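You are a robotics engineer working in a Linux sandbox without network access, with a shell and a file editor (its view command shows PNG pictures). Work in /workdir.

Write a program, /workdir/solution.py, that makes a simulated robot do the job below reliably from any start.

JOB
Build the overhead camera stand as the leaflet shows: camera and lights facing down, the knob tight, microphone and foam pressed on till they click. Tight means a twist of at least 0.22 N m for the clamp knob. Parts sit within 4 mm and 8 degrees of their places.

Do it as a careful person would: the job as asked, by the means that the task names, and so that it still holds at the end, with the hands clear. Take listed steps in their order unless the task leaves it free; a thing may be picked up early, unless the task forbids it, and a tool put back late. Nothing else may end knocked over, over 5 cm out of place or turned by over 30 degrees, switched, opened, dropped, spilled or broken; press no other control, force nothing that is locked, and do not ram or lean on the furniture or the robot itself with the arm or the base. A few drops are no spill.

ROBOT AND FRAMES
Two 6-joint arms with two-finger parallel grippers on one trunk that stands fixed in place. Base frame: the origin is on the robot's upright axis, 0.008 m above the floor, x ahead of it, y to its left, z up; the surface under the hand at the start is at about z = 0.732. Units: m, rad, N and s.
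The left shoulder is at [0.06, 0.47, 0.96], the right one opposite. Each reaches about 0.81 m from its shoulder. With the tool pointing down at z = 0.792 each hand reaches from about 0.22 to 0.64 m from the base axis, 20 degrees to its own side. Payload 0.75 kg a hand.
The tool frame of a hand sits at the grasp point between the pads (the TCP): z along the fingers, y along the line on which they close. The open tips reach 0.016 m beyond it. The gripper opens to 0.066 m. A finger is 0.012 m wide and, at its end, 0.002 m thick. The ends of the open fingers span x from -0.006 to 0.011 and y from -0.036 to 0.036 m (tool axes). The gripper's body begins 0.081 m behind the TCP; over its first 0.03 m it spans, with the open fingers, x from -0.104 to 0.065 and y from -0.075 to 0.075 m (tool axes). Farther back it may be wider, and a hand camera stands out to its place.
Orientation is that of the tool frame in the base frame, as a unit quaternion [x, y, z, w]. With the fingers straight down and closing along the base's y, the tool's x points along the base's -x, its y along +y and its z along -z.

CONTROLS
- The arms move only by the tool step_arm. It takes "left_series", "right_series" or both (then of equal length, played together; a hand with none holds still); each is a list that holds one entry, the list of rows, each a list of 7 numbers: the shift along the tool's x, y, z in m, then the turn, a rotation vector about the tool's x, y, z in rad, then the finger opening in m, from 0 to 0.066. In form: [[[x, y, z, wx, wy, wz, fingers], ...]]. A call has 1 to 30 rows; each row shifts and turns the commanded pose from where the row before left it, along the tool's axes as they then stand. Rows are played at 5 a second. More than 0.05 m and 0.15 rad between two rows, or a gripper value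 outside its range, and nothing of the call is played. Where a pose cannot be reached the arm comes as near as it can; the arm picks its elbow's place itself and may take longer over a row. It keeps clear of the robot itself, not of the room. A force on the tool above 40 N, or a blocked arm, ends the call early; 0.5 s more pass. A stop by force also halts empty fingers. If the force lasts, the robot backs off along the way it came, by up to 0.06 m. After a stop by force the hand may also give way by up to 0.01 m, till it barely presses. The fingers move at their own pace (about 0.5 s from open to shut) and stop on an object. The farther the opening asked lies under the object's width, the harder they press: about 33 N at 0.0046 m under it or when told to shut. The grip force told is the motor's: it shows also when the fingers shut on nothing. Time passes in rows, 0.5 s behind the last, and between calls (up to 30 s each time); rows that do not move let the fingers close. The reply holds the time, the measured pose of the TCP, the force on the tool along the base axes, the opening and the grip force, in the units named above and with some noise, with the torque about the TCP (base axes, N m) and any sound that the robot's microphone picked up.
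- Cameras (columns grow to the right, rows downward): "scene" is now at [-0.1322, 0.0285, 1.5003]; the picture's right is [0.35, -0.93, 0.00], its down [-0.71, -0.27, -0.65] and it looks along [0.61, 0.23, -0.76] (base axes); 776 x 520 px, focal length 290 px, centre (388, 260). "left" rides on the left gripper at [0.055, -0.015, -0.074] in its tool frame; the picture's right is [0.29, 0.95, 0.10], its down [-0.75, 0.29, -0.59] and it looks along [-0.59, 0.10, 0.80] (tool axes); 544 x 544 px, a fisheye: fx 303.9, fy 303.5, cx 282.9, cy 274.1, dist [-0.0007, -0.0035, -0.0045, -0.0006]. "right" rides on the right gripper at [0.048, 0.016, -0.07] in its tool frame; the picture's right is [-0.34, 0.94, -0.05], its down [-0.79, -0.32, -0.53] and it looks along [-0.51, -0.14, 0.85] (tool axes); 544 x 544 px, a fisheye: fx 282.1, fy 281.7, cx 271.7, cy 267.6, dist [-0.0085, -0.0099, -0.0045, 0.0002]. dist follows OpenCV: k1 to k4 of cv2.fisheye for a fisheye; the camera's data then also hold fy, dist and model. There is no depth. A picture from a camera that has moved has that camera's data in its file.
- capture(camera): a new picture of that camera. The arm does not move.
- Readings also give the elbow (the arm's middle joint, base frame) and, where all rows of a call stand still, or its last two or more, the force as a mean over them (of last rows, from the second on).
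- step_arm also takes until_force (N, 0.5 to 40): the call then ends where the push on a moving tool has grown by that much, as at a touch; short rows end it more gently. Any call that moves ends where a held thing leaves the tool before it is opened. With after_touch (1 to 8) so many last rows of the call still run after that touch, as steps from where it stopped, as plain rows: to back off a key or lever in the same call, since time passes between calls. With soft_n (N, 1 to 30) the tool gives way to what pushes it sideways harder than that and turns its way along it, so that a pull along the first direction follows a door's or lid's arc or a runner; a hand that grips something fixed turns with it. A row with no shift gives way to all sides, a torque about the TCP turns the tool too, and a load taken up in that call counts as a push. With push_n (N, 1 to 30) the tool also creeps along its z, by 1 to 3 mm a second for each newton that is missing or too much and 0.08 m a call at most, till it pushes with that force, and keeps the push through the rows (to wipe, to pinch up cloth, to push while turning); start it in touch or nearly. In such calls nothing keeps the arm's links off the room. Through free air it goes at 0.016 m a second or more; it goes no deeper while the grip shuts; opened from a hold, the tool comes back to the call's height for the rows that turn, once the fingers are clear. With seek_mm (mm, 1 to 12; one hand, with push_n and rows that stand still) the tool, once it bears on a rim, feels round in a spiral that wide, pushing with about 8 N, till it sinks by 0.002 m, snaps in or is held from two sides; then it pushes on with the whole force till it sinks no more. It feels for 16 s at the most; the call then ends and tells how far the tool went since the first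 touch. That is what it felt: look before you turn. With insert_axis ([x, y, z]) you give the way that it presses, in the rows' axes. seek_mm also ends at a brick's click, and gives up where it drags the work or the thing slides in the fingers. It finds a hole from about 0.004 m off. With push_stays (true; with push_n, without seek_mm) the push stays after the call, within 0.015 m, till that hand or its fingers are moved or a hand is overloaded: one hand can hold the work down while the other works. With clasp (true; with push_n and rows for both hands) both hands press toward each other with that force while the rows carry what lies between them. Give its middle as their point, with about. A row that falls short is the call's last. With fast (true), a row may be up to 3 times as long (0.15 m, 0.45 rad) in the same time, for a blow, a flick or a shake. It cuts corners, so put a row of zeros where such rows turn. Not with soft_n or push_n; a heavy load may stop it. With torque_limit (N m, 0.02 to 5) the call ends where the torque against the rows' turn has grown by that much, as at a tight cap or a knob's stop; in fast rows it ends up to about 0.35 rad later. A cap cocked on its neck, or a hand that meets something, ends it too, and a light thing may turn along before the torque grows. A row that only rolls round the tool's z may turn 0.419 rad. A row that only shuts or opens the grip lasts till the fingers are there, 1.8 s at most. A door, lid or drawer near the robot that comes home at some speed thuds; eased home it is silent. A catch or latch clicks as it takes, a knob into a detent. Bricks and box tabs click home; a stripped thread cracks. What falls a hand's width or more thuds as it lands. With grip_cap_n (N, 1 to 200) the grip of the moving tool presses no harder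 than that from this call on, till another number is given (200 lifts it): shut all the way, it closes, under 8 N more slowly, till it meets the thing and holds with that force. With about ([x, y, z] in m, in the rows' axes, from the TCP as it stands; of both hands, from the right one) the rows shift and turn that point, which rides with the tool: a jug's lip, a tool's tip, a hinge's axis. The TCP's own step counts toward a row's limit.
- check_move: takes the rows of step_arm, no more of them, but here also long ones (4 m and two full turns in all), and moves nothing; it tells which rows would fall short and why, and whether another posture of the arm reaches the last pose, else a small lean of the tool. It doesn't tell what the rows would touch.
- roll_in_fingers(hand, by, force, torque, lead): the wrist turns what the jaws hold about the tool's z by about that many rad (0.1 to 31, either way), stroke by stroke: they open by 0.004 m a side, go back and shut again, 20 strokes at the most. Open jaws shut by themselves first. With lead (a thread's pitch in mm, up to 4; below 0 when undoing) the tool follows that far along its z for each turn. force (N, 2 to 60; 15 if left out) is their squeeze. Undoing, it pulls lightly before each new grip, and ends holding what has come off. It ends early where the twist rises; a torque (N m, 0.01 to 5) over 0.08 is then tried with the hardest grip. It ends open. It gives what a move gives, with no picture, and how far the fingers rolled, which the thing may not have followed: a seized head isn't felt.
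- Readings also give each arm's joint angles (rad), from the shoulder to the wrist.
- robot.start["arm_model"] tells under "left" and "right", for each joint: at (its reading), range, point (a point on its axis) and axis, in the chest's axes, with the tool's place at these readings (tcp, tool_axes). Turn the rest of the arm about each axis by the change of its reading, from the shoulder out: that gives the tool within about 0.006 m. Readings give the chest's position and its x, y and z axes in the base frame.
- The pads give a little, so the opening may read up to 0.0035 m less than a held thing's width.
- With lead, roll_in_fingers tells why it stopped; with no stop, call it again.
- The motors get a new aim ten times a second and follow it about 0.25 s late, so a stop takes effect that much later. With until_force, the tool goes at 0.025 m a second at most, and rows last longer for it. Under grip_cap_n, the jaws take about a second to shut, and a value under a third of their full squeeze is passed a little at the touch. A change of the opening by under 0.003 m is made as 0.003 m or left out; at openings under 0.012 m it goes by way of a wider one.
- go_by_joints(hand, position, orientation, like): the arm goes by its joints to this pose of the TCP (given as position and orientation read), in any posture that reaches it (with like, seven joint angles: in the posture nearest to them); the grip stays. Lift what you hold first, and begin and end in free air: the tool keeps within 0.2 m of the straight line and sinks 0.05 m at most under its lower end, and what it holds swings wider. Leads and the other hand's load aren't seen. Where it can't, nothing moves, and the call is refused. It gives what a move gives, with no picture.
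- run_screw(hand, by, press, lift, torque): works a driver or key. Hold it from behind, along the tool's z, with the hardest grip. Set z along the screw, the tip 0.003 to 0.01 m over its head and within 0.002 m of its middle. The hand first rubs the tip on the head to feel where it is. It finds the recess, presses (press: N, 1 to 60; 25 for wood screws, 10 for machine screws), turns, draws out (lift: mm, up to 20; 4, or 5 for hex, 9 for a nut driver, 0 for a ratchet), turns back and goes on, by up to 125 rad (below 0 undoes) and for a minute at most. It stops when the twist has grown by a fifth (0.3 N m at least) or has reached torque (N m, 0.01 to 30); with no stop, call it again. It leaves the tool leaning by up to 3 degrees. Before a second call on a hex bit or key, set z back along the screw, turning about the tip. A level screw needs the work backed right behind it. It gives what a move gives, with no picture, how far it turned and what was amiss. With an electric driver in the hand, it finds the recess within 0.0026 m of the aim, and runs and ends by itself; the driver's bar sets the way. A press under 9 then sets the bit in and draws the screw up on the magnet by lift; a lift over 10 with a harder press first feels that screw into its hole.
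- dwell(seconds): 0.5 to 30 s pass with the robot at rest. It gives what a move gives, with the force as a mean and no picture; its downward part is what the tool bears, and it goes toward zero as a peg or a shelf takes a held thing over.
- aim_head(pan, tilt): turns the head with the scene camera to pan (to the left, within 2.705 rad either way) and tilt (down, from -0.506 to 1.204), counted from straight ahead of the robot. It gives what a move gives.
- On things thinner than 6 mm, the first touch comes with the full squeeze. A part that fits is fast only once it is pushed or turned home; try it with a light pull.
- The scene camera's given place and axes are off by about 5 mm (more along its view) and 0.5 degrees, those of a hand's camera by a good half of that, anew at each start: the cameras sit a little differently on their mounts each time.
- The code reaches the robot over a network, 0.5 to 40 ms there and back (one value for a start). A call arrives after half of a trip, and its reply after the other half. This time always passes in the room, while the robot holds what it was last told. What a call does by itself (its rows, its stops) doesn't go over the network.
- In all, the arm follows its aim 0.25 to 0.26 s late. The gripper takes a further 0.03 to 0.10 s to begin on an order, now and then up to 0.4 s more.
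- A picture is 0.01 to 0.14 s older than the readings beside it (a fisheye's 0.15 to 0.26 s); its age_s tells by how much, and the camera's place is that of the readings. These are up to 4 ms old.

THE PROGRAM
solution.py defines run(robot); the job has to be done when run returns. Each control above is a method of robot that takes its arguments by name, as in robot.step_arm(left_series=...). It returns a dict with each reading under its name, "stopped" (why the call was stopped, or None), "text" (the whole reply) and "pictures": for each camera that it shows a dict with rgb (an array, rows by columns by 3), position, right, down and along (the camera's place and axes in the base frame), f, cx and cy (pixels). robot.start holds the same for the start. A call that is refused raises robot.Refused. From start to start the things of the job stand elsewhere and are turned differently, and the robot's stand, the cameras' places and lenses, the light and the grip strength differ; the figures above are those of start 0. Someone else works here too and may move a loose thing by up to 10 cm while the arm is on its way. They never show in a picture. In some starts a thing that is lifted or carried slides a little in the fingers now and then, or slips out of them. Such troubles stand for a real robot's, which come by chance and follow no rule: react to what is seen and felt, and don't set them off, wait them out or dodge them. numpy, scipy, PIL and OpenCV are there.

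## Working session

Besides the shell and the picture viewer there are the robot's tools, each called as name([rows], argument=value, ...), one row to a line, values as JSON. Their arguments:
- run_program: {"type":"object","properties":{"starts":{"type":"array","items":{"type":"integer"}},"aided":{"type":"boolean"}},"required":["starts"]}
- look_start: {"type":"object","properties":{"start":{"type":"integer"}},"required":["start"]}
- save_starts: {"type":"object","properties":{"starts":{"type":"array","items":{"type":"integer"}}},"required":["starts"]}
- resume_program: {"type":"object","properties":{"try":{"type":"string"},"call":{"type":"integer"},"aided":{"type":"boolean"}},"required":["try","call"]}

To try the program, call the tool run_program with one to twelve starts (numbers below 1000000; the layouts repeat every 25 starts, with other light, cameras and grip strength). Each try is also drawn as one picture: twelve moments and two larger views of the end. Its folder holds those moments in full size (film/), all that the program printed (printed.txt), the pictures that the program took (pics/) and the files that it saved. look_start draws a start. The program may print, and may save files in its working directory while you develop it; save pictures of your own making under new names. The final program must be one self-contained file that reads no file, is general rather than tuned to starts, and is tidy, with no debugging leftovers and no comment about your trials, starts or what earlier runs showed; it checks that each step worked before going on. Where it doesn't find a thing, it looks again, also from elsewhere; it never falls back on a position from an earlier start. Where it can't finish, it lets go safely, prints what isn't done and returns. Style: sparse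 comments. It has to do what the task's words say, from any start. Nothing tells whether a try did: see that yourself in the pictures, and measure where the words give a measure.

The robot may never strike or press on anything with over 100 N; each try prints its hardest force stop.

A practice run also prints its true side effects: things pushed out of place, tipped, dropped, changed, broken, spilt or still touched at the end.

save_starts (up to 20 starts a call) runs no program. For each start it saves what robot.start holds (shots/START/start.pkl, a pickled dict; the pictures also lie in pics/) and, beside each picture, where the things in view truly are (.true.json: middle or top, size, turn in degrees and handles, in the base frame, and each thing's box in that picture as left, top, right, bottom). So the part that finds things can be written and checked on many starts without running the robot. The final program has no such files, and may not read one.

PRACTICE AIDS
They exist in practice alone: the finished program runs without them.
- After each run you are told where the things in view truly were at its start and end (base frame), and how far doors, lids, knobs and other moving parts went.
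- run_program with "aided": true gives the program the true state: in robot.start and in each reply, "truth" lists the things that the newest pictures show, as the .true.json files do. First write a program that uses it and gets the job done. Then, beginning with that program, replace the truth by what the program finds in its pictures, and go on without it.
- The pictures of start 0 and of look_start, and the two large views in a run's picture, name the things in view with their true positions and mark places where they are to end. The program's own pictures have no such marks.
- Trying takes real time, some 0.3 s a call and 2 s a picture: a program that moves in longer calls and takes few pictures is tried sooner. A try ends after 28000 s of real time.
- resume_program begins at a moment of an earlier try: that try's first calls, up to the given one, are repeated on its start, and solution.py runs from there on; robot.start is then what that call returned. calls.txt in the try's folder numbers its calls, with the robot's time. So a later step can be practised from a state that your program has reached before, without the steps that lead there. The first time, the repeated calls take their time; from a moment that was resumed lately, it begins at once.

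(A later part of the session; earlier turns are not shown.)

run_program(starts=[77,78,79,82,86,89,90,91,92,93,98,99])

```text
start 77: the program ran to its end; ended at 2285 s after 1567 calls; force stops 0; side effects: none; picture: runs/031_start77/film.png
truly, at the start (base frame, m): stand base middle [0.43, 0.051, 0.79], turned -96.0 degrees; post middle [0.574, 0.067, 0.767], turned 59.0 degrees; lamp yoke middle [0.552, 0.286, 0.772], turned 120.0 degrees; spacer block middle [0.375, 0.3, 0.764], turned 179.0 degrees; boom middle [0.372, -0.091, 0.78], turned -80.0 degrees; washer middle [0.415, 0.298, 0.765], turned 124.0 degrees; counterweight middle [0.367, 0.229, 0.766], turned 82.0 degrees; camera middle [0.601, -0.163, 0.771], turned -173.0 degrees; puck light middle [0.346, 0.379, 0.771], turned 118.0 degrees; puck light middle [0.287, 0.064, 0.763], turned -178.0 degrees; spare battery middle [0.341, -0.223, 0.766], turned 83.0 degrees; clamp knob middle [0.309, 0.427, 0.767], turned 147.0 degrees; microphone middle [0.425, -0.292, 0.766], turned -87.0 degrees; foam windshield middle [0.51, -0.128, 0.769], turned -72.0 degrees; camera stand board middle [0.469, 0.077, 0.758], turned -86.0 degrees
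truly, at the end (base frame, m): stand base middle [0.43, 0.051, 0.79], turned -96.0 degrees; post middle [0.489, 0.045, 0.876], turned -6.0 degrees; lamp yoke middle [0.449, 0.049, 0.923], turned -97.0 degrees; spacer block middle [0.488, 0.045, 0.941], turned -8.0 degrees; boom middle [0.462, 0.048, 0.963], turned -98.0 degrees; washer middle [0.488, 0.044, 0.97], turned 43.0 degrees; counterweight middle [0.541, 0.037, 0.965], turned 174.0 degrees; camera middle [0.393, 0.059, 0.963], turned -98.0 degrees; puck light middle [0.426, 0.129, 0.924], turned 140.0 degrees; puck light middle [0.407, -0.023, 0.924], turned -170.0 degrees; spare battery middle [0.483, -0.014, 0.779], turned 84.0 degrees; clamp knob middle [0.488, 0.045, 0.981], turned -98.0 degrees; microphone middle [0.442, 0.051, 0.974], turned -88.0 degrees; foam windshield middle [0.442, 0.051, 0.993], turned -125.0 degrees
The stand is built.

start 78: the program ran to its end; ended at 2198 s after 1517 calls; force stops 0; side effects: none; picture: runs/031_start78/film.png
truly, at the start (base frame, m): stand base middle [0.479, -0.037, 0.777], turned -105.0 degrees; post middle [0.648, -0.077, 0.754], turned -54.0 degrees; lamp yoke middle [0.701, 0.269, 0.757], turned -28.0 degrees; spacer block middle [0.619, 0.156, 0.751], turned 158.0 degrees; boom middle [0.388, -0.377, 0.76], turned -151.0 degrees; washer middle [0.536, 0.183, 0.753], turned 81.0 degrees; counterweight middle [0.421, 0.138, 0.753], turned 60.0 degrees; camera middle [0.628, -0.301, 0.759], turned 36.0 degrees; puck light middle [0.512, 0.336, 0.758], turned -109.0 degrees; puck light middle [0.429, 0.194, 0.758], turned -179.0 degrees; spare battery middle [0.348, -0.23, 0.751], turned -160.0 degrees; clamp knob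 middle [0.525, 0.11, 0.754], turned -147.0 degrees; microphone middle [0.446, -0.175, 0.753], turned -59.0 degrees; foam windshield middle [0.518, -0.405, 0.757], turned 112.0 degrees; camera stand board middle [0.543, -0.042, 0.745], turned -97.0 degrees
truly, at the end (base frame, m): stand base middle [0.481, -0.037, 0.777], turned -103.0 degrees; post middle [0.539, -0.051, 0.863], turned -13.0 degrees; lamp yoke middle [0.5, -0.042, 0.91], turned -104.0 degrees; spacer block middle [0.538, -0.051, 0.928], turned -103.0 degrees; boom middle [0.513, -0.045, 0.949], turned -104.0 degrees; washer middle [0.538, -0.052, 0.957], turned 148.0 degrees; counterweight middle [0.59, -0.064, 0.951], turned 98.0 degrees; camera middle [0.445, -0.029, 0.949], turned -103.0 degrees; puck light middle [0.487, 0.04, 0.911], turned 73.0 degrees; puck light middle [0.451, -0.108, 0.911], turned -104.0 degrees; spare battery middle [0.525, -0.108, 0.767], turned 76.0 degrees; clamp knob middle [0.538, -0.051, 0.968], turned 93.0 degrees; microphone middle [0.493, -0.04, 0.96], turned 138.0 degrees; foam windshield middle [0.493, -0.04, 0.98], turned 113.0 degrees
The stand is built.

start 79: the program ran to its end; ended at 2021 s after 1477 calls; force stops 0; side effects: none; picture: runs/031_start79/film.png
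truly, at the start (base frame, m): stand base middle [0.429, 0.036, 0.78], turned -91.0 degrees; post middle [0.574, 0.014, 0.757], turned -47.0 degrees; lamp yoke middle [0.635, 0.351, 0.762], turned 15.0 degrees; spacer block middle [0.545, 0.238, 0.754], turned -108.0 degrees; boom middle [0.472, -0.128, 0.767], turned -83.0 degrees; washer middle [0.451, 0.268, 0.755], turned 97.0 degrees; counterweight middle [0.453, 0.446, 0.752], turned -79.0 degrees; camera middle [0.382, -0.323, 0.761], turned -19.0 degrees; puck light middle [0.317, 0.287, 0.757], turned 48.0 degrees; puck light middle [0.382, 0.249, 0.761], turned -155.0 degrees; spare battery middle [0.486, -0.309, 0.756], turned -5.0 degrees; clamp knob middle [0.516, 0.179, 0.757], turned 24.0 degrees; microphone middle [0.489, -0.186, 0.756], turned 133.0 degrees; foam windshield middle [0.621, -0.186, 0.759], turned -92.0 degrees; camera stand board middle [0.483, 0.035, 0.748], turned -91.0 degrees
truly, at the end (base frame, m): stand base middle [0.429, 0.037, 0.78], turned -91.0 degrees; post middle [0.489, 0.036, 0.868], turned -91.0 degrees; lamp yoke middle [0.448, 0.036, 0.916], turned -91.0 degrees; spacer block middle [0.489, 0.036, 0.934], turned 178.0 degrees; boom middle [0.462, 0.036, 0.956], turned -92.0 degrees; washer middle [0.489, 0.035, 0.964], turned -152.0 degrees; counterweight middle [0.542, 0.034, 0.958], turned 172.0 degrees; camera middle [0.391, 0.038, 0.956], turned -91.0 degrees; puck light middle [0.417, 0.116, 0.917], turned 105.0 degrees; puck light middle [0.413, -0.041, 0.917], turned -67.0 degrees; spare battery middle [0.489, -0.025, 0.77], turned -91.0 degrees; clamp knob middle [0.488, 0.036, 0.975], turned 107.0 degrees; microphone middle [0.442, 0.037, 0.967],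 turned -66.0 degrees; foam windshield middle [0.441, 0.037, 0.987], turned -104.0 degrees
The stand is built.

start 82: the program ran to its end; ended at 1860 s after 1306 calls; force stops 0; side effects: none; picture: runs/031_start82/film.png
truly, at the start (base frame, m): stand base middle [0.4, 0.119, 0.777], turned -150.0 degrees; post middle [0.578, 0.11, 0.754], turned -63.0 degrees; lamp yoke middle [0.508, 0.451, 0.76], turned 111.0 degrees; spacer block middle [0.629, 0.393, 0.744], turned -159.0 degrees; boom middle [0.448, -0.048, 0.766], turned -88.0 degrees; washer middle [0.423, 0.336, 0.753], turned -116.0 degrees; counterweight middle [0.64, 0.161, 0.749], turned -82.0 degrees; camera middle [0.501, -0.288, 0.751], turned 40.0 degrees; puck light middle [0.383, 0.417, 0.758], turned -128.0 degrees; puck light middle [0.6, 0.302, 0.758], turned 11.0 degrees; spare battery middle [0.617, -0.118, 0.753], turned -35.0 degrees; clamp knob middle [0.361, 0.275, 0.754], turned -129.0 degrees; microphone middle [0.309, -0.088, 0.745], turned 146.0 degrees; foam windshield middle [0.36, -0.15, 0.756], turned -11.0 degrees; camera stand board middle [0.474, 0.116, 0.745], turned -86.0 degrees
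truly, at the end (base frame, m): stand base middle [0.401, 0.12, 0.777], turned -149.0 degrees; post middle [0.431, 0.071, 0.862], turned 31.0 degrees; lamp yoke middle [0.411, 0.105, 0.908], turned -149.0 degrees; spacer block middle [0.431, 0.071, 0.926], turned 121.0 degrees; boom middle [0.418, 0.093, 0.947], turned -149.0 degrees; washer middle [0.431, 0.071, 0.955], turned 109.0 degrees; counterweight middle [0.458, 0.026, 0.949], turned -131.0 degrees; camera middle [0.383, 0.153, 0.947], turned -148.0 degrees; puck light middle [0.459, 0.171, 0.909], turned 53.0 degrees; puck light middle [0.33, 0.093, 0.909], turned 117.0 degrees; spare battery middle [0.381, 0.039, 0.766], turned 30.0 degrees; clamp knob middle [0.431, 0.071, 0.966], turned -50.0 degrees; microphone middle [0.408, 0.11, 0.958], turned -137.0 degrees; foam windshield middle [0.408, 0.11, 0.977], turned 64.0 degrees
The stand is built.

start 86: the program ran to its end; ended at 2013 s after 1433 calls; force stops 0; side effects: none; picture: runs/031_start86/film.png
truly, at the start (base frame, m): stand base middle [0.403, -0.009, 0.785], turned -97.0 degrees; post middle [0.542, -0.04, 0.762], turned -67.0 degrees; lamp yoke middle [0.56, 0.24, 0.77], turned -94.0 degrees; spacer block middle [0.444, -0.149, 0.759], turned 159.0 degrees; boom middle [0.37, -0.388, 0.768], turned -89.0 degrees; washer middle [0.439, 0.216, 0.76], turned 61.0 degrees; counterweight middle [0.374, 0.169, 0.761], turned -130.0 degrees; camera middle [0.566, -0.228, 0.766], turned -35.0 degrees; puck light middle [0.649, 0.248, 0.762], turned 64.0 degrees; puck light middle [0.446, 0.311, 0.766], turned 141.0 degrees; spare battery middle [0.59, -0.319, 0.761], turned -26.0 degrees; clamp knob middle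 [0.297, 0.14, 0.757], turned -86.0 degrees; microphone middle [0.404, -0.151, 0.761], turned 83.0 degrees; foam windshield middle [0.265, -0.135, 0.756], turned -93.0 degrees; camera stand board middle [0.46, -0.022, 0.752], turned -94.0 degrees
truly, at the end (base frame, m): stand base middle [0.403, -0.009, 0.785], turned -97.0 degrees; post middle [0.464, -0.016, 0.874], turned -98.0 degrees; lamp yoke middle [0.422, -0.01, 0.923], turned -98.0 degrees; spacer block middle [0.463, -0.016, 0.941], turned 81.0 degrees; boom middle [0.437, -0.012, 0.964], turned -98.0 degrees; washer middle [0.463, -0.016, 0.972], turned -153.0 degrees; counterweight middle [0.518, -0.023, 0.966], turned 12.0 degrees; camera middle [0.364, -0.002, 0.964], turned -98.0 degrees; puck light middle [0.379, -0.085, 0.924], turned -16.0 degrees; puck light middle [0.4, 0.072, 0.923], turned 114.0 degrees; spare battery middle [0.457, -0.077, 0.773], turned 82.0 degrees; clamp knob middle [0.463, -0.015, 0.983], turned -160.0 degrees; microphone middle [0.416, -0.009, 0.975], turned -121.0 degrees; foam windshield middle [0.416, -0.009, 0.995], turned 56.0 degrees
The stand is built.

start 89: the program ran to its end; ended at 2209 s after 1423 calls; force stops 0; side effects: none; picture: runs/031_start89/film.png
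truly, at the start (base frame, m): stand base middle [0.417, 0.077, 0.79], turned -82.0 degrees; post middle [0.564, 0.078, 0.767], turned -77.0 degrees; lamp yoke middle [0.578, 0.361, 0.773], turned -32.0 degrees; spacer block middle [0.389, 0.323, 0.764], turned -106.0 degrees; boom middle [0.388, -0.095, 0.778], turned -85.0 degrees; washer middle [0.432, 0.29, 0.765], turned 102.0 degrees; counterweight middle [0.278, 0.124, 0.758], turned 26.0 degrees; camera middle [0.401, -0.257, 0.771], turned 9.0 degrees; puck light middle [0.357, 0.207, 0.771], turned 99.0 degrees; puck light middle [0.28, 0.424, 0.768], turned 97.0 degrees; spare battery middle [0.569, -0.248, 0.766], turned 24.0 degrees; clamp knob middle [0.618, 0.197, 0.767], turned -141.0 degrees; microphone middle [0.494, -0.314, 0.766], turned 121.0 degrees; foam windshield middle [0.596, 0.019, 0.769], turned 13.0 degrees; camera stand board middle [0.461, 0.061, 0.757], turned -91.0 degrees
truly, at the end (base frame, m): stand base middle [0.417, 0.077, 0.79], turned -82.0 degrees; post middle [0.476, 0.085, 0.878], turned 8.0 degrees; lamp yoke middle [0.436, 0.079, 0.925], turned -83.0 degrees; spacer block middle [0.476, 0.085, 0.943], turned 7.0 degrees; boom middle [0.45, 0.081, 0.965], turned -83.0 degrees; washer middle [0.476, 0.084, 0.973], turned -88.0 degrees; counterweight middle [0.529, 0.091, 0.967], turned -165.0 degrees; camera middle [0.379, 0.073, 0.965], turned -83.0 degrees; puck light middle [0.413, -0.002, 0.926], turned 122.0 degrees; puck light middle [0.394, 0.152, 0.926], turned 145.0 degrees; spare battery middle [0.485, 0.025, 0.78], turned 98.0 degrees; clamp knob middle [0.475, 0.085, 0.984], turned 173.0 degrees; microphone middle [0.429, 0.079, 0.977], turned -69.0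 degrees; foam windshield middle [0.429, 0.079, 0.996], turned 29.0 degrees
The stand is built.

start 90: the program ran to its end; ended at 1970 s after 1396 calls; force stops 0; side effects: none; picture: runs/031_start90/film.png
truly, at the start (base frame, m): stand base middle [0.394, 0.08, 0.792], turned -97.0 degrees; post middle [0.523, 0.101, 0.768], turned -77.0 degrees; lamp yoke middle [0.47, 0.379, 0.776], turned -58.0 degrees; spacer block middle [0.58, 0.137, 0.765], turned 174.0 degrees; boom middle [0.511, -0.276, 0.774], turned -175.0 degrees; washer middle [0.395, 0.322, 0.766], turned 97.0 degrees; counterweight middle [0.335, 0.251, 0.767], turned -7.0 degrees; camera middle [0.57, -0.122, 0.772], turned 10.0 degrees; puck light middle [0.298, 0.321, 0.772], turned -134.0 degrees; puck light middle [0.301, 0.434, 0.772], turned -124.0 degrees; spare battery middle [0.303, -0.184, 0.767], turned -80.0 degrees; clamp knob middle [0.599, 0.412, 0.76], turned 143.0 degrees; microphone middle [0.478, -0.125, 0.767], turned 59.0 degrees; foam windshield middle [0.359, -0.221, 0.77], turned -150.0 degrees; camera stand board middle [0.434, 0.092, 0.758], turned -88.0 degrees; camera stand leaflet middle [0.719, -0.01, 0.881], turned -90.0 degrees
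truly, at the end (base frame, m): stand base middle [0.394, 0.08, 0.792], turned -97.0 degrees; post middle [0.454, 0.073, 0.88], turned -7.0 degrees; lamp yoke middle [0.413, 0.078, 0.929], turned -97.0 degrees; spacer block middle [0.454, 0.073, 0.947], turned 173.0 degrees; boom middle [0.427, 0.076, 0.97], turned -97.0 degrees; washer middle [0.453, 0.072, 0.977], turned -45.0 degrees; counterweight middle [0.508, 0.066, 0.972], turned 101.0 degrees; camera middle [0.355, 0.085, 0.97], turned -97.0 degrees; puck light middle [0.39, 0.16, 0.93], turned -82.0 degrees; puck light middle [0.37, 0.003, 0.93], turned 34.0 degrees; spare battery middle [0.448, 0.012, 0.781], turned -96.0 degrees; clamp knob middle [0.453, 0.073, 0.989], turned -64.0 degrees; microphone middle [0.406, 0.079, 0.981], turned -90.0 degrees; foam windshield middle [0.406, 0.079, 1.001], turned 71.0 degrees
The stand is built.

start 91: the program ran to its end; ended at 1846 s after 1294 calls; force stops 0; side effects: none; picture: runs/031_start91/film.png
truly, at the start (base frame, m): stand base middle [0.404, 0.071, 0.783], turned -79.0 degrees; post middle [0.548, 0.054, 0.76], turned -49.0 degrees; lamp yoke middle [0.537, 0.342, 0.766], turned -121.0 degrees; spacer block middle [0.587, 0.128, 0.757], turned 159.0 degrees; boom middle [0.448, -0.304, 0.766], turned 17.0 degrees; washer middle [0.409, 0.289, 0.759], turned -85.0 degrees; counterweight middle [0.393, 0.412, 0.759], turned -149.0 degrees; camera middle [0.564, -0.329, 0.758], turned -174.0 degrees; puck light middle [0.303, 0.289, 0.764], turned 68.0 degrees; puck light middle [0.564, 0.204, 0.764], turned -134.0 degrees; spare battery middle [0.309, -0.168, 0.759], turned 10.0 degrees; clamp knob middle [0.385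, 0.2, 0.76], turned 169.0 degrees; microphone middle [0.319, -0.231, 0.759], turned 99.0 degrees; foam windshield middle [0.322, -0.062, 0.762], turned -6.0 degrees; camera stand board middle [0.453, 0.062, 0.751], turned -88.0 degrees
truly, at the end (base frame, m): stand base middle [0.404, 0.071, 0.783], turned -79.0 degrees; post middle [0.462, 0.082, 0.869], turned 11.0 degrees; lamp yoke middle [0.423, 0.074, 0.916], turned -79.0 degrees; spacer block middle [0.462, 0.082, 0.934], turned 100.0 degrees; boom middle [0.436, 0.077, 0.956], turned -80.0 degrees; washer middle [0.462, 0.081, 0.963], turned 108.0 degrees; counterweight middle [0.515, 0.091, 0.957], turned 27.0 degrees; camera middle [0.368, 0.065, 0.956], turned -79.0 degrees; puck light middle [0.377, 0.143, 0.917], turned 138.0 degrees; puck light middle [0.405, -0.008, 0.917], turned -153.0 degrees; spare battery middle [0.475, 0.024, 0.773], turned -78.0 degrees; clamp knob middle [0.462, 0.081, 0.974], turned 179.0 degrees; microphone middle [0.416, 0.073, 0.967], turned -54.0 degrees; foam windshield middle [0.416, 0.073, 0.986], turned -12.0 degrees
The stand is built.

start 92: the program ran to its end; ended at 2302 s after 1530 calls; force stops 0; side effects: none; picture: runs/031_start92/film.png
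truly, at the start (base frame, m): stand base middle [0.464, 0.063, 0.779], turned -95.0 degrees; post middle [0.611, 0.022, 0.756], turned 53.0 degrees; lamp yoke middle [0.62, 0.307, 0.764], turned -95.0 degrees; spacer block middle [0.388, 0.261, 0.753], turned 79.0 degrees; boom middle [0.426, -0.287, 0.762], turned 85.0 degrees; washer middle [0.505, 0.282, 0.755], turned 69.0 degrees; counterweight middle [0.45, 0.215, 0.755], turned 80.0 degrees; camera middle [0.316, -0.183, 0.755], turned -4.0 degrees; puck light middle [0.433, -0.098, 0.76], turned -39.0 degrees; puck light middle [0.323, 0.068, 0.752], turned 113.0 degrees; spare battery middle [0.497, -0.193, 0.755], turned 88.0 degrees; clamp knob middle [0.502, 0.37, 0.756], turned 45.0 degrees; microphone middle [0.596, -0.302, 0.755], turned 168.0 degrees; foam windshield middle [0.619, -0.128, 0.759], turned 21.0 degrees; camera stand board middle [0.516, 0.058, 0.747], turned -95.0 degrees
truly, at the end (base frame, m): stand base middle [0.464, 0.063, 0.779], turned -95.0 degrees; post middle [0.522, 0.057, 0.865], turned -5.0 degrees; lamp yoke middle [0.482, 0.061, 0.912], turned -96.0 degrees; spacer block middle [0.522, 0.057, 0.929], turned 174.0 degrees; boom middle [0.496, 0.06, 0.951], turned -96.0 degrees; washer middle [0.522, 0.057, 0.958], turned -122.0 degrees; counterweight middle [0.574, 0.052, 0.952], turned -164.0 degrees; camera middle [0.427, 0.067, 0.951], turned -95.0 degrees; puck light middle [0.458, 0.14, 0.912], turned -135.0 degrees; puck light middle [0.443, -0.011, 0.912], turned 110.0 degrees; spare battery middle [0.518, -0.001, 0.768], turned 85.0 degrees; clamp knob middle [0.521, 0.057, 0.969], turned 112.0 degrees; microphone middle [0.476, 0.062, 0.962], turned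 -87.0 degrees; foam windshield middle [0.476, 0.062, 0.981], turned 1.0 degrees
The stand is built.

start 93: the program ran to its end; ended at 1901 s after 1265 calls; force stops 0; side effects: none; picture: runs/031_start93/film.png
truly, at the start (base frame, m): stand base middle [0.442, 0.152, 0.775], turned -86.0 degrees; post middle [0.578, 0.149, 0.752], turned -79.0 degrees; lamp yoke middle [0.564, 0.509, 0.753], turned -71.0 degrees; spacer block middle [0.31, -0.052, 0.741], turned -92.0 degrees; boom middle [0.472, -0.015, 0.765], turned 86.0 degrees; washer middle [0.432, 0.38, 0.751], turned -82.0 degrees; counterweight middle [0.415, 0.3, 0.751], turned -67.0 degrees; camera middle [0.489, -0.105, 0.756], turned -131.0 degrees; puck light middle [0.417, 0.502, 0.756], turned -162.0 degrees; puck light middle [0.316, 0.373, 0.756], turned 8.0 degrees; spare battery middle [0.628, -0.078, 0.751], turned 34.0 degrees; clamp knob middle [0.336, 0.519, 0.752], turned -113.0 degrees; microphone middle [0.656, -0.266, 0.743], turned -167.0 degrees; foam windshield middle [0.377, -0.132, 0.754], turned -143.0 degrees; camera stand board middle [0.483, 0.161, 0.743], turned -85.0 degrees; camera stand leaflet middle [0.768, 0.093, 0.858], turned -87.0 degrees
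truly, at the end (base frame, m): stand base middle [0.442, 0.152, 0.775], turned -86.0 degrees; post middle [0.501, 0.155, 0.861], turned -86.0 degrees; lamp yoke middle [0.461, 0.152, 0.909], turned -86.0 degrees; spacer block middle [0.501, 0.155, 0.926], turned 4.0 degrees; boom middle [0.474, 0.153, 0.948], turned -87.0 degrees; washer middle [0.5, 0.154, 0.956], turned 61.0 degrees; counterweight middle [0.553, 0.157, 0.95], turned 25.0 degrees; camera middle [0.405, 0.15, 0.948], turned -87.0 degrees; puck light middle [0.423, 0.227, 0.91], turned -78.0 degrees; puck light middle [0.433, 0.073, 0.909], turned 146.0 degrees; spare battery middle [0.506, 0.095, 0.765], turned 94.0 degrees; clamp knob middle [0.5, 0.155, 0.967], turned 180.0 degrees; microphone middle [0.454, 0.152, 0.959], turned -81.0 degrees; foam windshield middle [0.454, 0.152, 0.979], turned -171.0 degrees
The stand is built.

start 98: the program ran to its end; ended at 2162 s after 1543 calls; force stops 0; side effects: none; picture: runs/031_start98/film.png
truly, at the start (base frame, m): stand base middle [0.392, 0.011, 0.773], turned -94.0 degrees; post middle [0.512, -0.024, 0.75], turned -63.0 degrees; lamp yoke middle [0.55, 0.246, 0.757], turned -96.0 degrees; spacer block middle [0.453, 0.16, 0.747], turned -99.0 degrees; boom middle [0.347, -0.217, 0.759], turned -71.0 degrees; washer middle [0.432, 0.222, 0.748], turned -102.0 degrees; counterweight middle [0.298, 0.277, 0.745], turned -2.0 degrees; camera middle [0.443, -0.388, 0.754], turned 134.0 degrees; puck light middle [0.425, 0.382, 0.753], turned -48.0 degrees; puck light middle [0.327, 0.189, 0.753], turned 41.0 degrees; spare battery middle [0.522, -0.321, 0.749], turned -1.0 degrees; clamp knob middle [0.619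, 0.049, 0.744], turned -162.0 degrees; microphone middle [0.579, -0.123, 0.748], turned -94.0 degrees; foam windshield middle [0.618, -0.18, 0.744], turned -8.0 degrees; camera stand board middle [0.439, -0.009, 0.74], turned -96.0 degrees; camera stand leaflet middle [0.756, -0.056, 0.868], turned -101.0 degrees
truly, at the end (base frame, m): stand base middle [0.393, 0.011, 0.773], turned -94.0 degrees; post middle [0.453, 0.007, 0.861], turned -4.0 degrees; lamp yoke middle [0.412, 0.01, 0.91], turned -94.0 degrees; spacer block middle [0.453, 0.007, 0.928], turned -95.0 degrees; boom middle [0.426, 0.009, 0.95], turned -95.0 degrees; washer middle [0.452, 0.006, 0.958], turned 77.0 degrees; counterweight middle [0.507, 0.002, 0.952], turned 147.0 degrees; camera middle [0.354, 0.015, 0.95], turned -95.0 degrees; puck light middle [0.372, -0.066, 0.911], turned 134.0 degrees; puck light middle [0.385, 0.091, 0.91], turned 52.0 degrees; spare battery middle [0.449, -0.054, 0.763], turned 86.0 degrees; clamp knob middle [0.452, 0.007, 0.969], turned -133.0 degrees; microphone middle [0.405, 0.011, 0.961], turned -90.0 degrees; foam windshield middle [0.405, 0.011, 0.981], turned 141.0 degrees
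The stand is built.

start 99: the program ran to its end; ended at 1747 s after 1213 calls; force stops 0; side effects: none; picture: runs/031_start99/film.png
truly, at the start (base frame, m): stand base middle [0.405, -0.081, 0.784], turned 78.0 degrees; post middle [0.551, -0.133, 0.76], turned 37.0 degrees; lamp yoke middle [0.58, 0.146, 0.768], turned -97.0 degrees; spacer block middle [0.445, -0.237, 0.757], turned 0.0 degrees; boom middle [0.562, -0.421, 0.766], turned 6.0 degrees; washer middle [0.46, 0.125, 0.759], turned 85.0 degrees; counterweight middle [0.416, 0.266, 0.759], turned 0.0 degrees; camera middle [0.308, -0.408, 0.767], turned -79.0 degrees; puck light middle [0.47, 0.272, 0.764], turned 165.0 degrees; puck light middle [0.679, 0.301, 0.757], turned 21.0 degrees; spare battery middle [0.456, -0.323, 0.759], turned 17.0 degrees; clamp knob middle [0.386, 0.188, 0.76], turned -118.0 degrees; microphone middle [0.384, -0.403, 0.759], turned 129.0 degrees; foam windshield middle [0.562, -0.3, 0.763], turned -139.0 degrees; camera stand board middle [0.467, -0.103, 0.751], turned -97.0 degrees
truly, at the end (base frame, m): stand base middle [0.405, -0.08, 0.784], turned 78.0 degrees; post middle [0.347, -0.067, 0.87], turned 168.0 degrees; lamp yoke middle [0.387, -0.076, 0.917], turned 78.0 degrees; spacer block middle [0.348, -0.067, 0.935], turned 168.0 degrees; boom middle [0.373, -0.073, 0.957], turned 77.0 degrees; washer middle [0.348, -0.067, 0.965], turned 162.0 degrees; counterweight middle [0.296, -0.055, 0.959], turned 160.0 degrees; camera middle [0.443, -0.088, 0.957], turned 77.0 degrees; puck light middle [0.436, -0.008, 0.918], turned 3.0 degrees; puck light middle [0.402, -0.158, 0.918], turned -16.0 degrees; spare battery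 middle [0.36, -0.01, 0.773], turned 78.0 degrees; clamp knob middle [0.348, -0.067, 0.976], turned -65.0 degrees; microphone middle [0.393, -0.077, 0.968], turned -117.0 degrees; foam windshield middle [0.393, -0.077, 0.988], turned 59.0 degrees
The stand is built.
```

```bash
cd /workdir; python3 dev/sum.py '031*' | cut -c1-420; ls runs/031_start77 runs/031_start77/film
```

```text
77: post@67 @105x1 yoke@161x2 spac@239x2 boom@308x2 wash@509x1 knob@568x1 tigh@627x21[tw53] batt@1010x2 weig@1087x1 came@1148x1 firs@1206x1 seco@1268x1 micr@1385x1[1437 snap]F19 foam@1443x1[1495 snap] END@1567 t 2285 cpu 219
78: post@59 @93x1 yoke@162 @199x2 spac@270 @307x2 boom@381x2 wash@453x1 knob@516x1 tigh@575x21[tw53] batt@920 @965x1 weig@1020x1 came@1080x1 firs@1141 @1181x1 seco@1245x1 micr@1347x1[1410 snap] foam@1416x1[1473 snap] END@1517 t 2198 cpu 194
79: post@183x2 yoke@269x2 spac@345x2 boom@412[429 gone] @431x2 wash@504[529 badclose] @533x1 knob@590x1 tigh@652x18[tw45] batt@987x1 weig@1049x1 came@1108x1 firs@1171x1 seco@1230x1 micr@1313[1351 shifted] @1356x1[1383 snap]F18 foam@1389x1[1443 snap] END@1477 t 2021 cpu 162
82: post@65 @98x1 yoke@175x2 spac@246x2 boom@321[344 SLIP] @348x2 wash@413x1 knob@467x1 tigh@525x12[tw48] batt@772x1 weig@825x1 came@889[914 SLIP] @918 @963x1 firs@1023x1 seco@1079x1 micr@1165x1[1215 snap]F20 foam@1225x1[1272 snap] END@1306 t 1860 cpu 153
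86: post@81 @117x1 yoke@179x2 spac@252x2 boom@329x2 wash@397x1 knob@456x1 tigh@515x19[tw44] batt@866x1 weig@930x2 came@1014x1 firs@1069x1 seco@1128x1 micr@1215 @1250x1[1300 snap]F19 foam@1306 @1343x1[1399 snap] END@1433 t 2013 cpu 169
89: post@67x1 yoke@135x2 spac@200x2 boom@266x2 wash@333x1 knob@387x1 tigh@448x16[tw49] batt@753 @789x1 weig@844[868 noway] @870[880 noway] @882[897 gone] @899x1 came@964x1 firs@1017x1 seco@1081 @1120x1 micr@1208x1[1273 the microphone gives way wit]F18 @1290[1308 snap]F23 foam@1322x1[1379 snap] END@1423 t 2209 cpu 328
90: post@63x1 yoke@128x2 spac@197x2 boom@263[289 SLIP] @293x2 wash@366x1 knob@426x1 tigh@481x18[tw54] batt@809[836 SLIP] @840x1 weig@903x1 came@962 @1011x1 firs@1072x1 seco@1131x1 micr@1228x1[1286 snap] foam@1292x1[1351 snap] END@1396 t 1970 cpu 152
91: post@65x1 yoke@124x2 spac@202x2 boom@275 @313 @346 @379x2 wash@451x1 knob@506x1 tigh@565x12[tw44] batt@800x1 weig@858x1 came@922x1 firs@981x1 seco@1040x1 micr@1130x1[1186 snap]F20 foam@1192x1[1250 snap] END@1294 t 1846 cpu 181
92: post@61 @95[121 SLIP] @125x3 yoke@228x2 spac@306x2 boom@376 @418x2 wash@501[535 SLIP] knob@553x1 tigh@607x21[tw41] batt@942x1 weig@1005[1031 SLIP] @1035x1 came@1095x1 firs@1156x1 seco@1219x1 micr@1347x1[1400 snap] foam@1406x1[1465 snap] END@1530 t 2302 cpu 206
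93: post@61x1 yoke@122x2 spac@198x2 boom@280 @321x2 wash@388x1 knob@449x1 tigh@505x8[tw47] batt@711 @747x3 weig@831x1 came@897x1 firs@958x1 seco@1012x1 micr@1098x1[1155 snap] foam@1161x1[1221 snap] END@1265 t 1901 cpu 174
98: post@71 @108x1 yoke@172x2 spac@247x2 boom@316x2 wash@388x2 knob@466x1 tigh@528x17[tw40] batt@832[848 gone] @850 @889 @924 @962x1 weig@1015x1 came@1078x1 firs@1138x1 seco@1200x1 micr@1286 @1326[1340 gone] @1342[1381 shifted] @1386x1[1409 snap] foam@1415 @1455x1[1509 snap] END@1543 t 2162 cpu 193
99: post@55x1 yoke@108 @146x2 spac@224x2 boom@289x2 wash@353x1 knob@405x1 tigh@464x6[tw48] batt@632 @670x2 weig@741x1 came@807x1 firs@878x1 seco@935 @975x1 micr@1062x1[1119 snap] foam@1125x1[1179 snap] END@1213 t 1747 cpu 159
runs/031_start77:
calls.txt
ck
dbg
film
film.png
log.txt
pics
printed.txt
rec.pkl
solution.py

runs/031_start77/film:
00_0s.png
01_45s.png
02_129s.png
03_212s.png
04_333s.png
05_516s.png
06_766s.png
07_947s.png
08_1169s.png
09_1445s.png
10_1972s.png
11_2285s.png
```

```bash
cd /workdir && for r in runs/031_*; do echo "$r"; grep "twists" $r/log.txt | tail -1 | cut -c1-170; grep -c twists $r/log.txt; grep EVENT $r/log.txt | cut -c1-60 | tr '\n' ';'; echo; done
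```

```text
runs/031_start77
1001    twists 0.1045 (0 4 1 24 25 34 39 53) F [-5.2 2.1 -1.4]
21
1437 EVENT snap None;1495 EVENT snap None;
runs/031_start78
909    twists 0.09487 (0 53) F [5.5 1.6 2.2]
21
1410 EVENT snap None;1473 EVENT snap None;
runs/031_start79
978    twists 0.09609 (0 0 1 7 21 25 19 45) F [-5.4 3.3 -0.7]
18
1383 EVENT snap None;1443 EVENT snap None;
runs/031_start82
763    twists 0.08688 (0 5 -2 -1 1 2 11 39 48) F [-4.2 4.2 0.8]
12
344 EVENT None stopped in row 5 (right hand): the held thing;914 EVENT None stopped in row 8 (right hand): the held thing;1215 EVENT snap None;1272 EVENT snap None;
runs/031_start86
855    twists 0.1 (0 8 18 16 27 26 44) F [-2.0 -3.7 1.4]
19
1300 EVENT snap None;1399 EVENT snap None;
runs/031_start89
744    twists 0.0929 (0 49) F [4.9 -8.3 1.9]
16
1308 EVENT snap None;1379 EVENT snap None;
runs/031_start90
800    twists 0.09459 (0 54) F [4.2 -6.6 3.1]
18
289 EVENT None stopped in row 6 (right hand): the held thing;836 EVENT None stopped in row 7 (right hand): the held thing;1286 EVENT snap None;1351 EVENT snap None;
runs/031_start91
791    twists 0.07995 (0 2 3 0 17 21 28 44) F [-2.9 1.0 -0.7]
12
1186 EVENT snap None;1250 EVENT snap None;
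runs/031_start92
933    twists 0.09731 (0 41) F [5.6 -6.9 -0.3]
21
121 EVENT None stopped in row 15 (left hand): the held thing;535 EVENT None stopped in row 3 (left hand): the held thing ;1031 EVENT None stopped in row 5 (left hand): the held thing;1400 EVENT snap None;1465 EVENT snap None;
runs/031_start93
702    twists 0.09269 (0 31 47) F [-8.0 5.2 0.0]
8
1155 EVENT snap None;1221 EVENT snap None;
runs/031_start98
823    twists 0.09819 (0 31 36 39 40) F [3.6 -6.2 0.4]
17
1409 EVENT snap None;1509 EVENT snap None;
runs/031_start99
621    twists 0.08245 (0 -1 -2 1 0 1 0 0 5 27 31 38 48) F [0.2 -0.9 5.1]
6
1119 EVENT snap None;1179 EVENT snap None;
```

View /workdir/runs/031_start77/film.png

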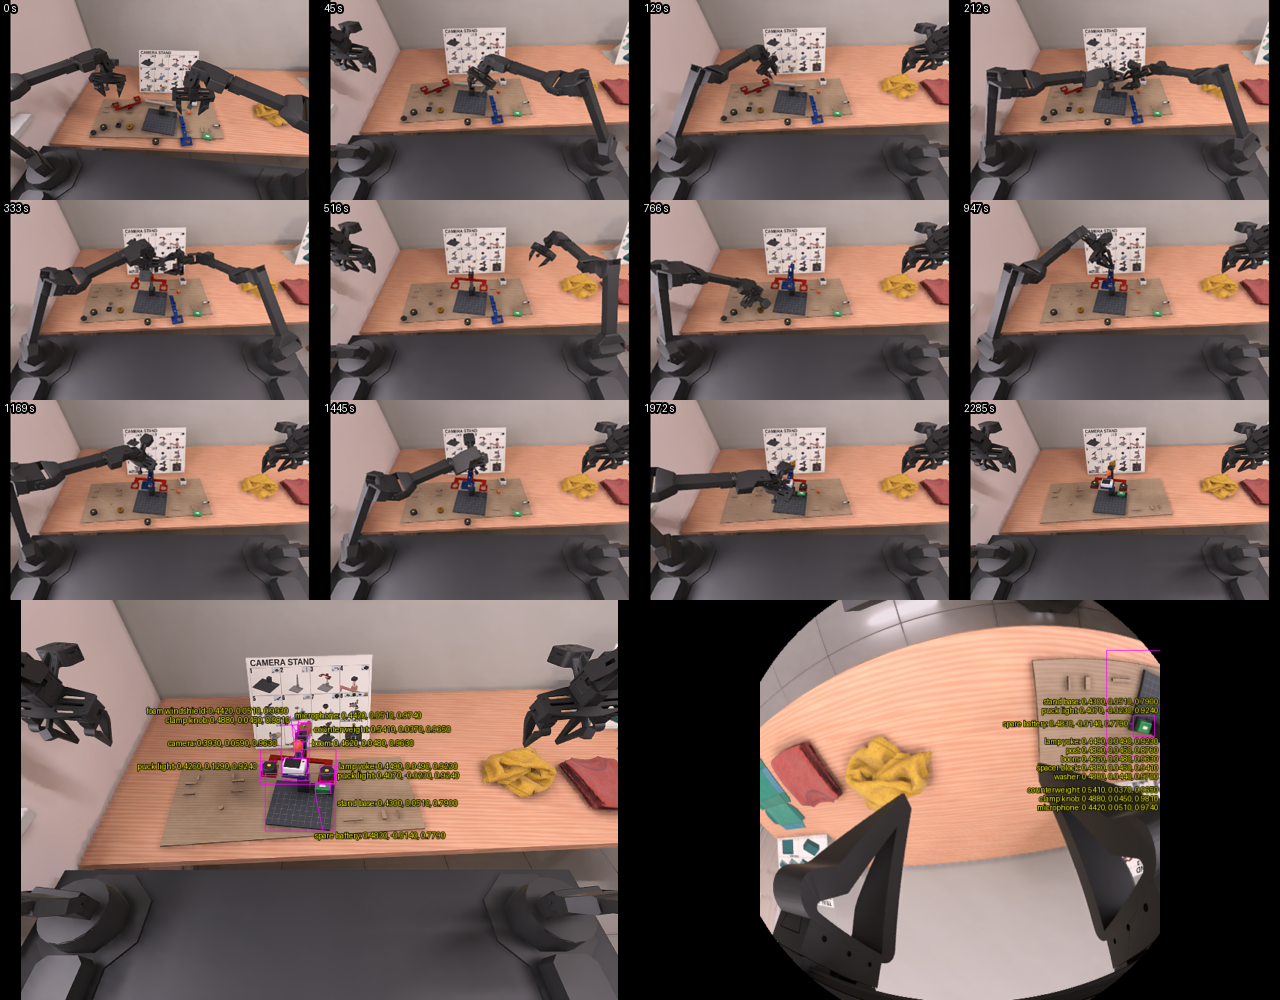

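```bash
cd /workdir && cat > dev/ends.py <<'E'
import sys,glob,os,cv2,numpy as np,json
ims=[]
for r in sorted(glob.glob('/workdir/runs/'+sys.argv[1]),key=lambda r:int(r.split('start')[1]))[slice(*eval(sys.argv[2])) if len(sys.argv)>2 else slice(None)]:
    for c in('left','right'):
        F=sorted(glob.glob(r+'/pics/*_%s.png'%c),key=lambda f:int(os.path.basename(f).split('_')[0]))
        best=None
        for f in F[-4:]:
            im=cv2.imread(f);b,g,rr=np.moveaxis(im.astype(float),2,0)
            m=(b>1.5*rr+10)|(g>1.4*rr+10)&(g>1.2*b)|(rr>2.6*g+10)
            m[:60]=m[-60:]=0;m[:,:60]=m[:,-60:]=0
            if best is None or m.sum()>=.9*best[0]: best=m.sum(),im,m
        _,im,m=best;v,u=np.nonzero(m);c0=np.clip([int(np.mean(np.percentile(u,[3,97]))),int(np.mean(np.percentile(v,[1,99])))],190,354)
        im=(255*(im[c0[1]-190:c0[1]+190,c0[0]-190:c0[0]+190]/255.)**.75).astype('u1');cv2.putText(im,r.split('start')[1]+c[0],(4,18),0,.6,(0,255,255),2);ims.append(im)
while len(ims)%4: ims.append(ims[0]*0)
cv2.imwrite('/workdir/tmp/%s.png'%(sys.argv[3] if len(sys.argv)>3 else 'a'),np.vstack([np.hstack(ims[i:i+4]) for i in range(0,len(ims),4)]))
E
python3 dev/ends.py '031*' 0,6 a; python3 dev/ends.py '031*' 6,12 b
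```

```text
(no output)
```

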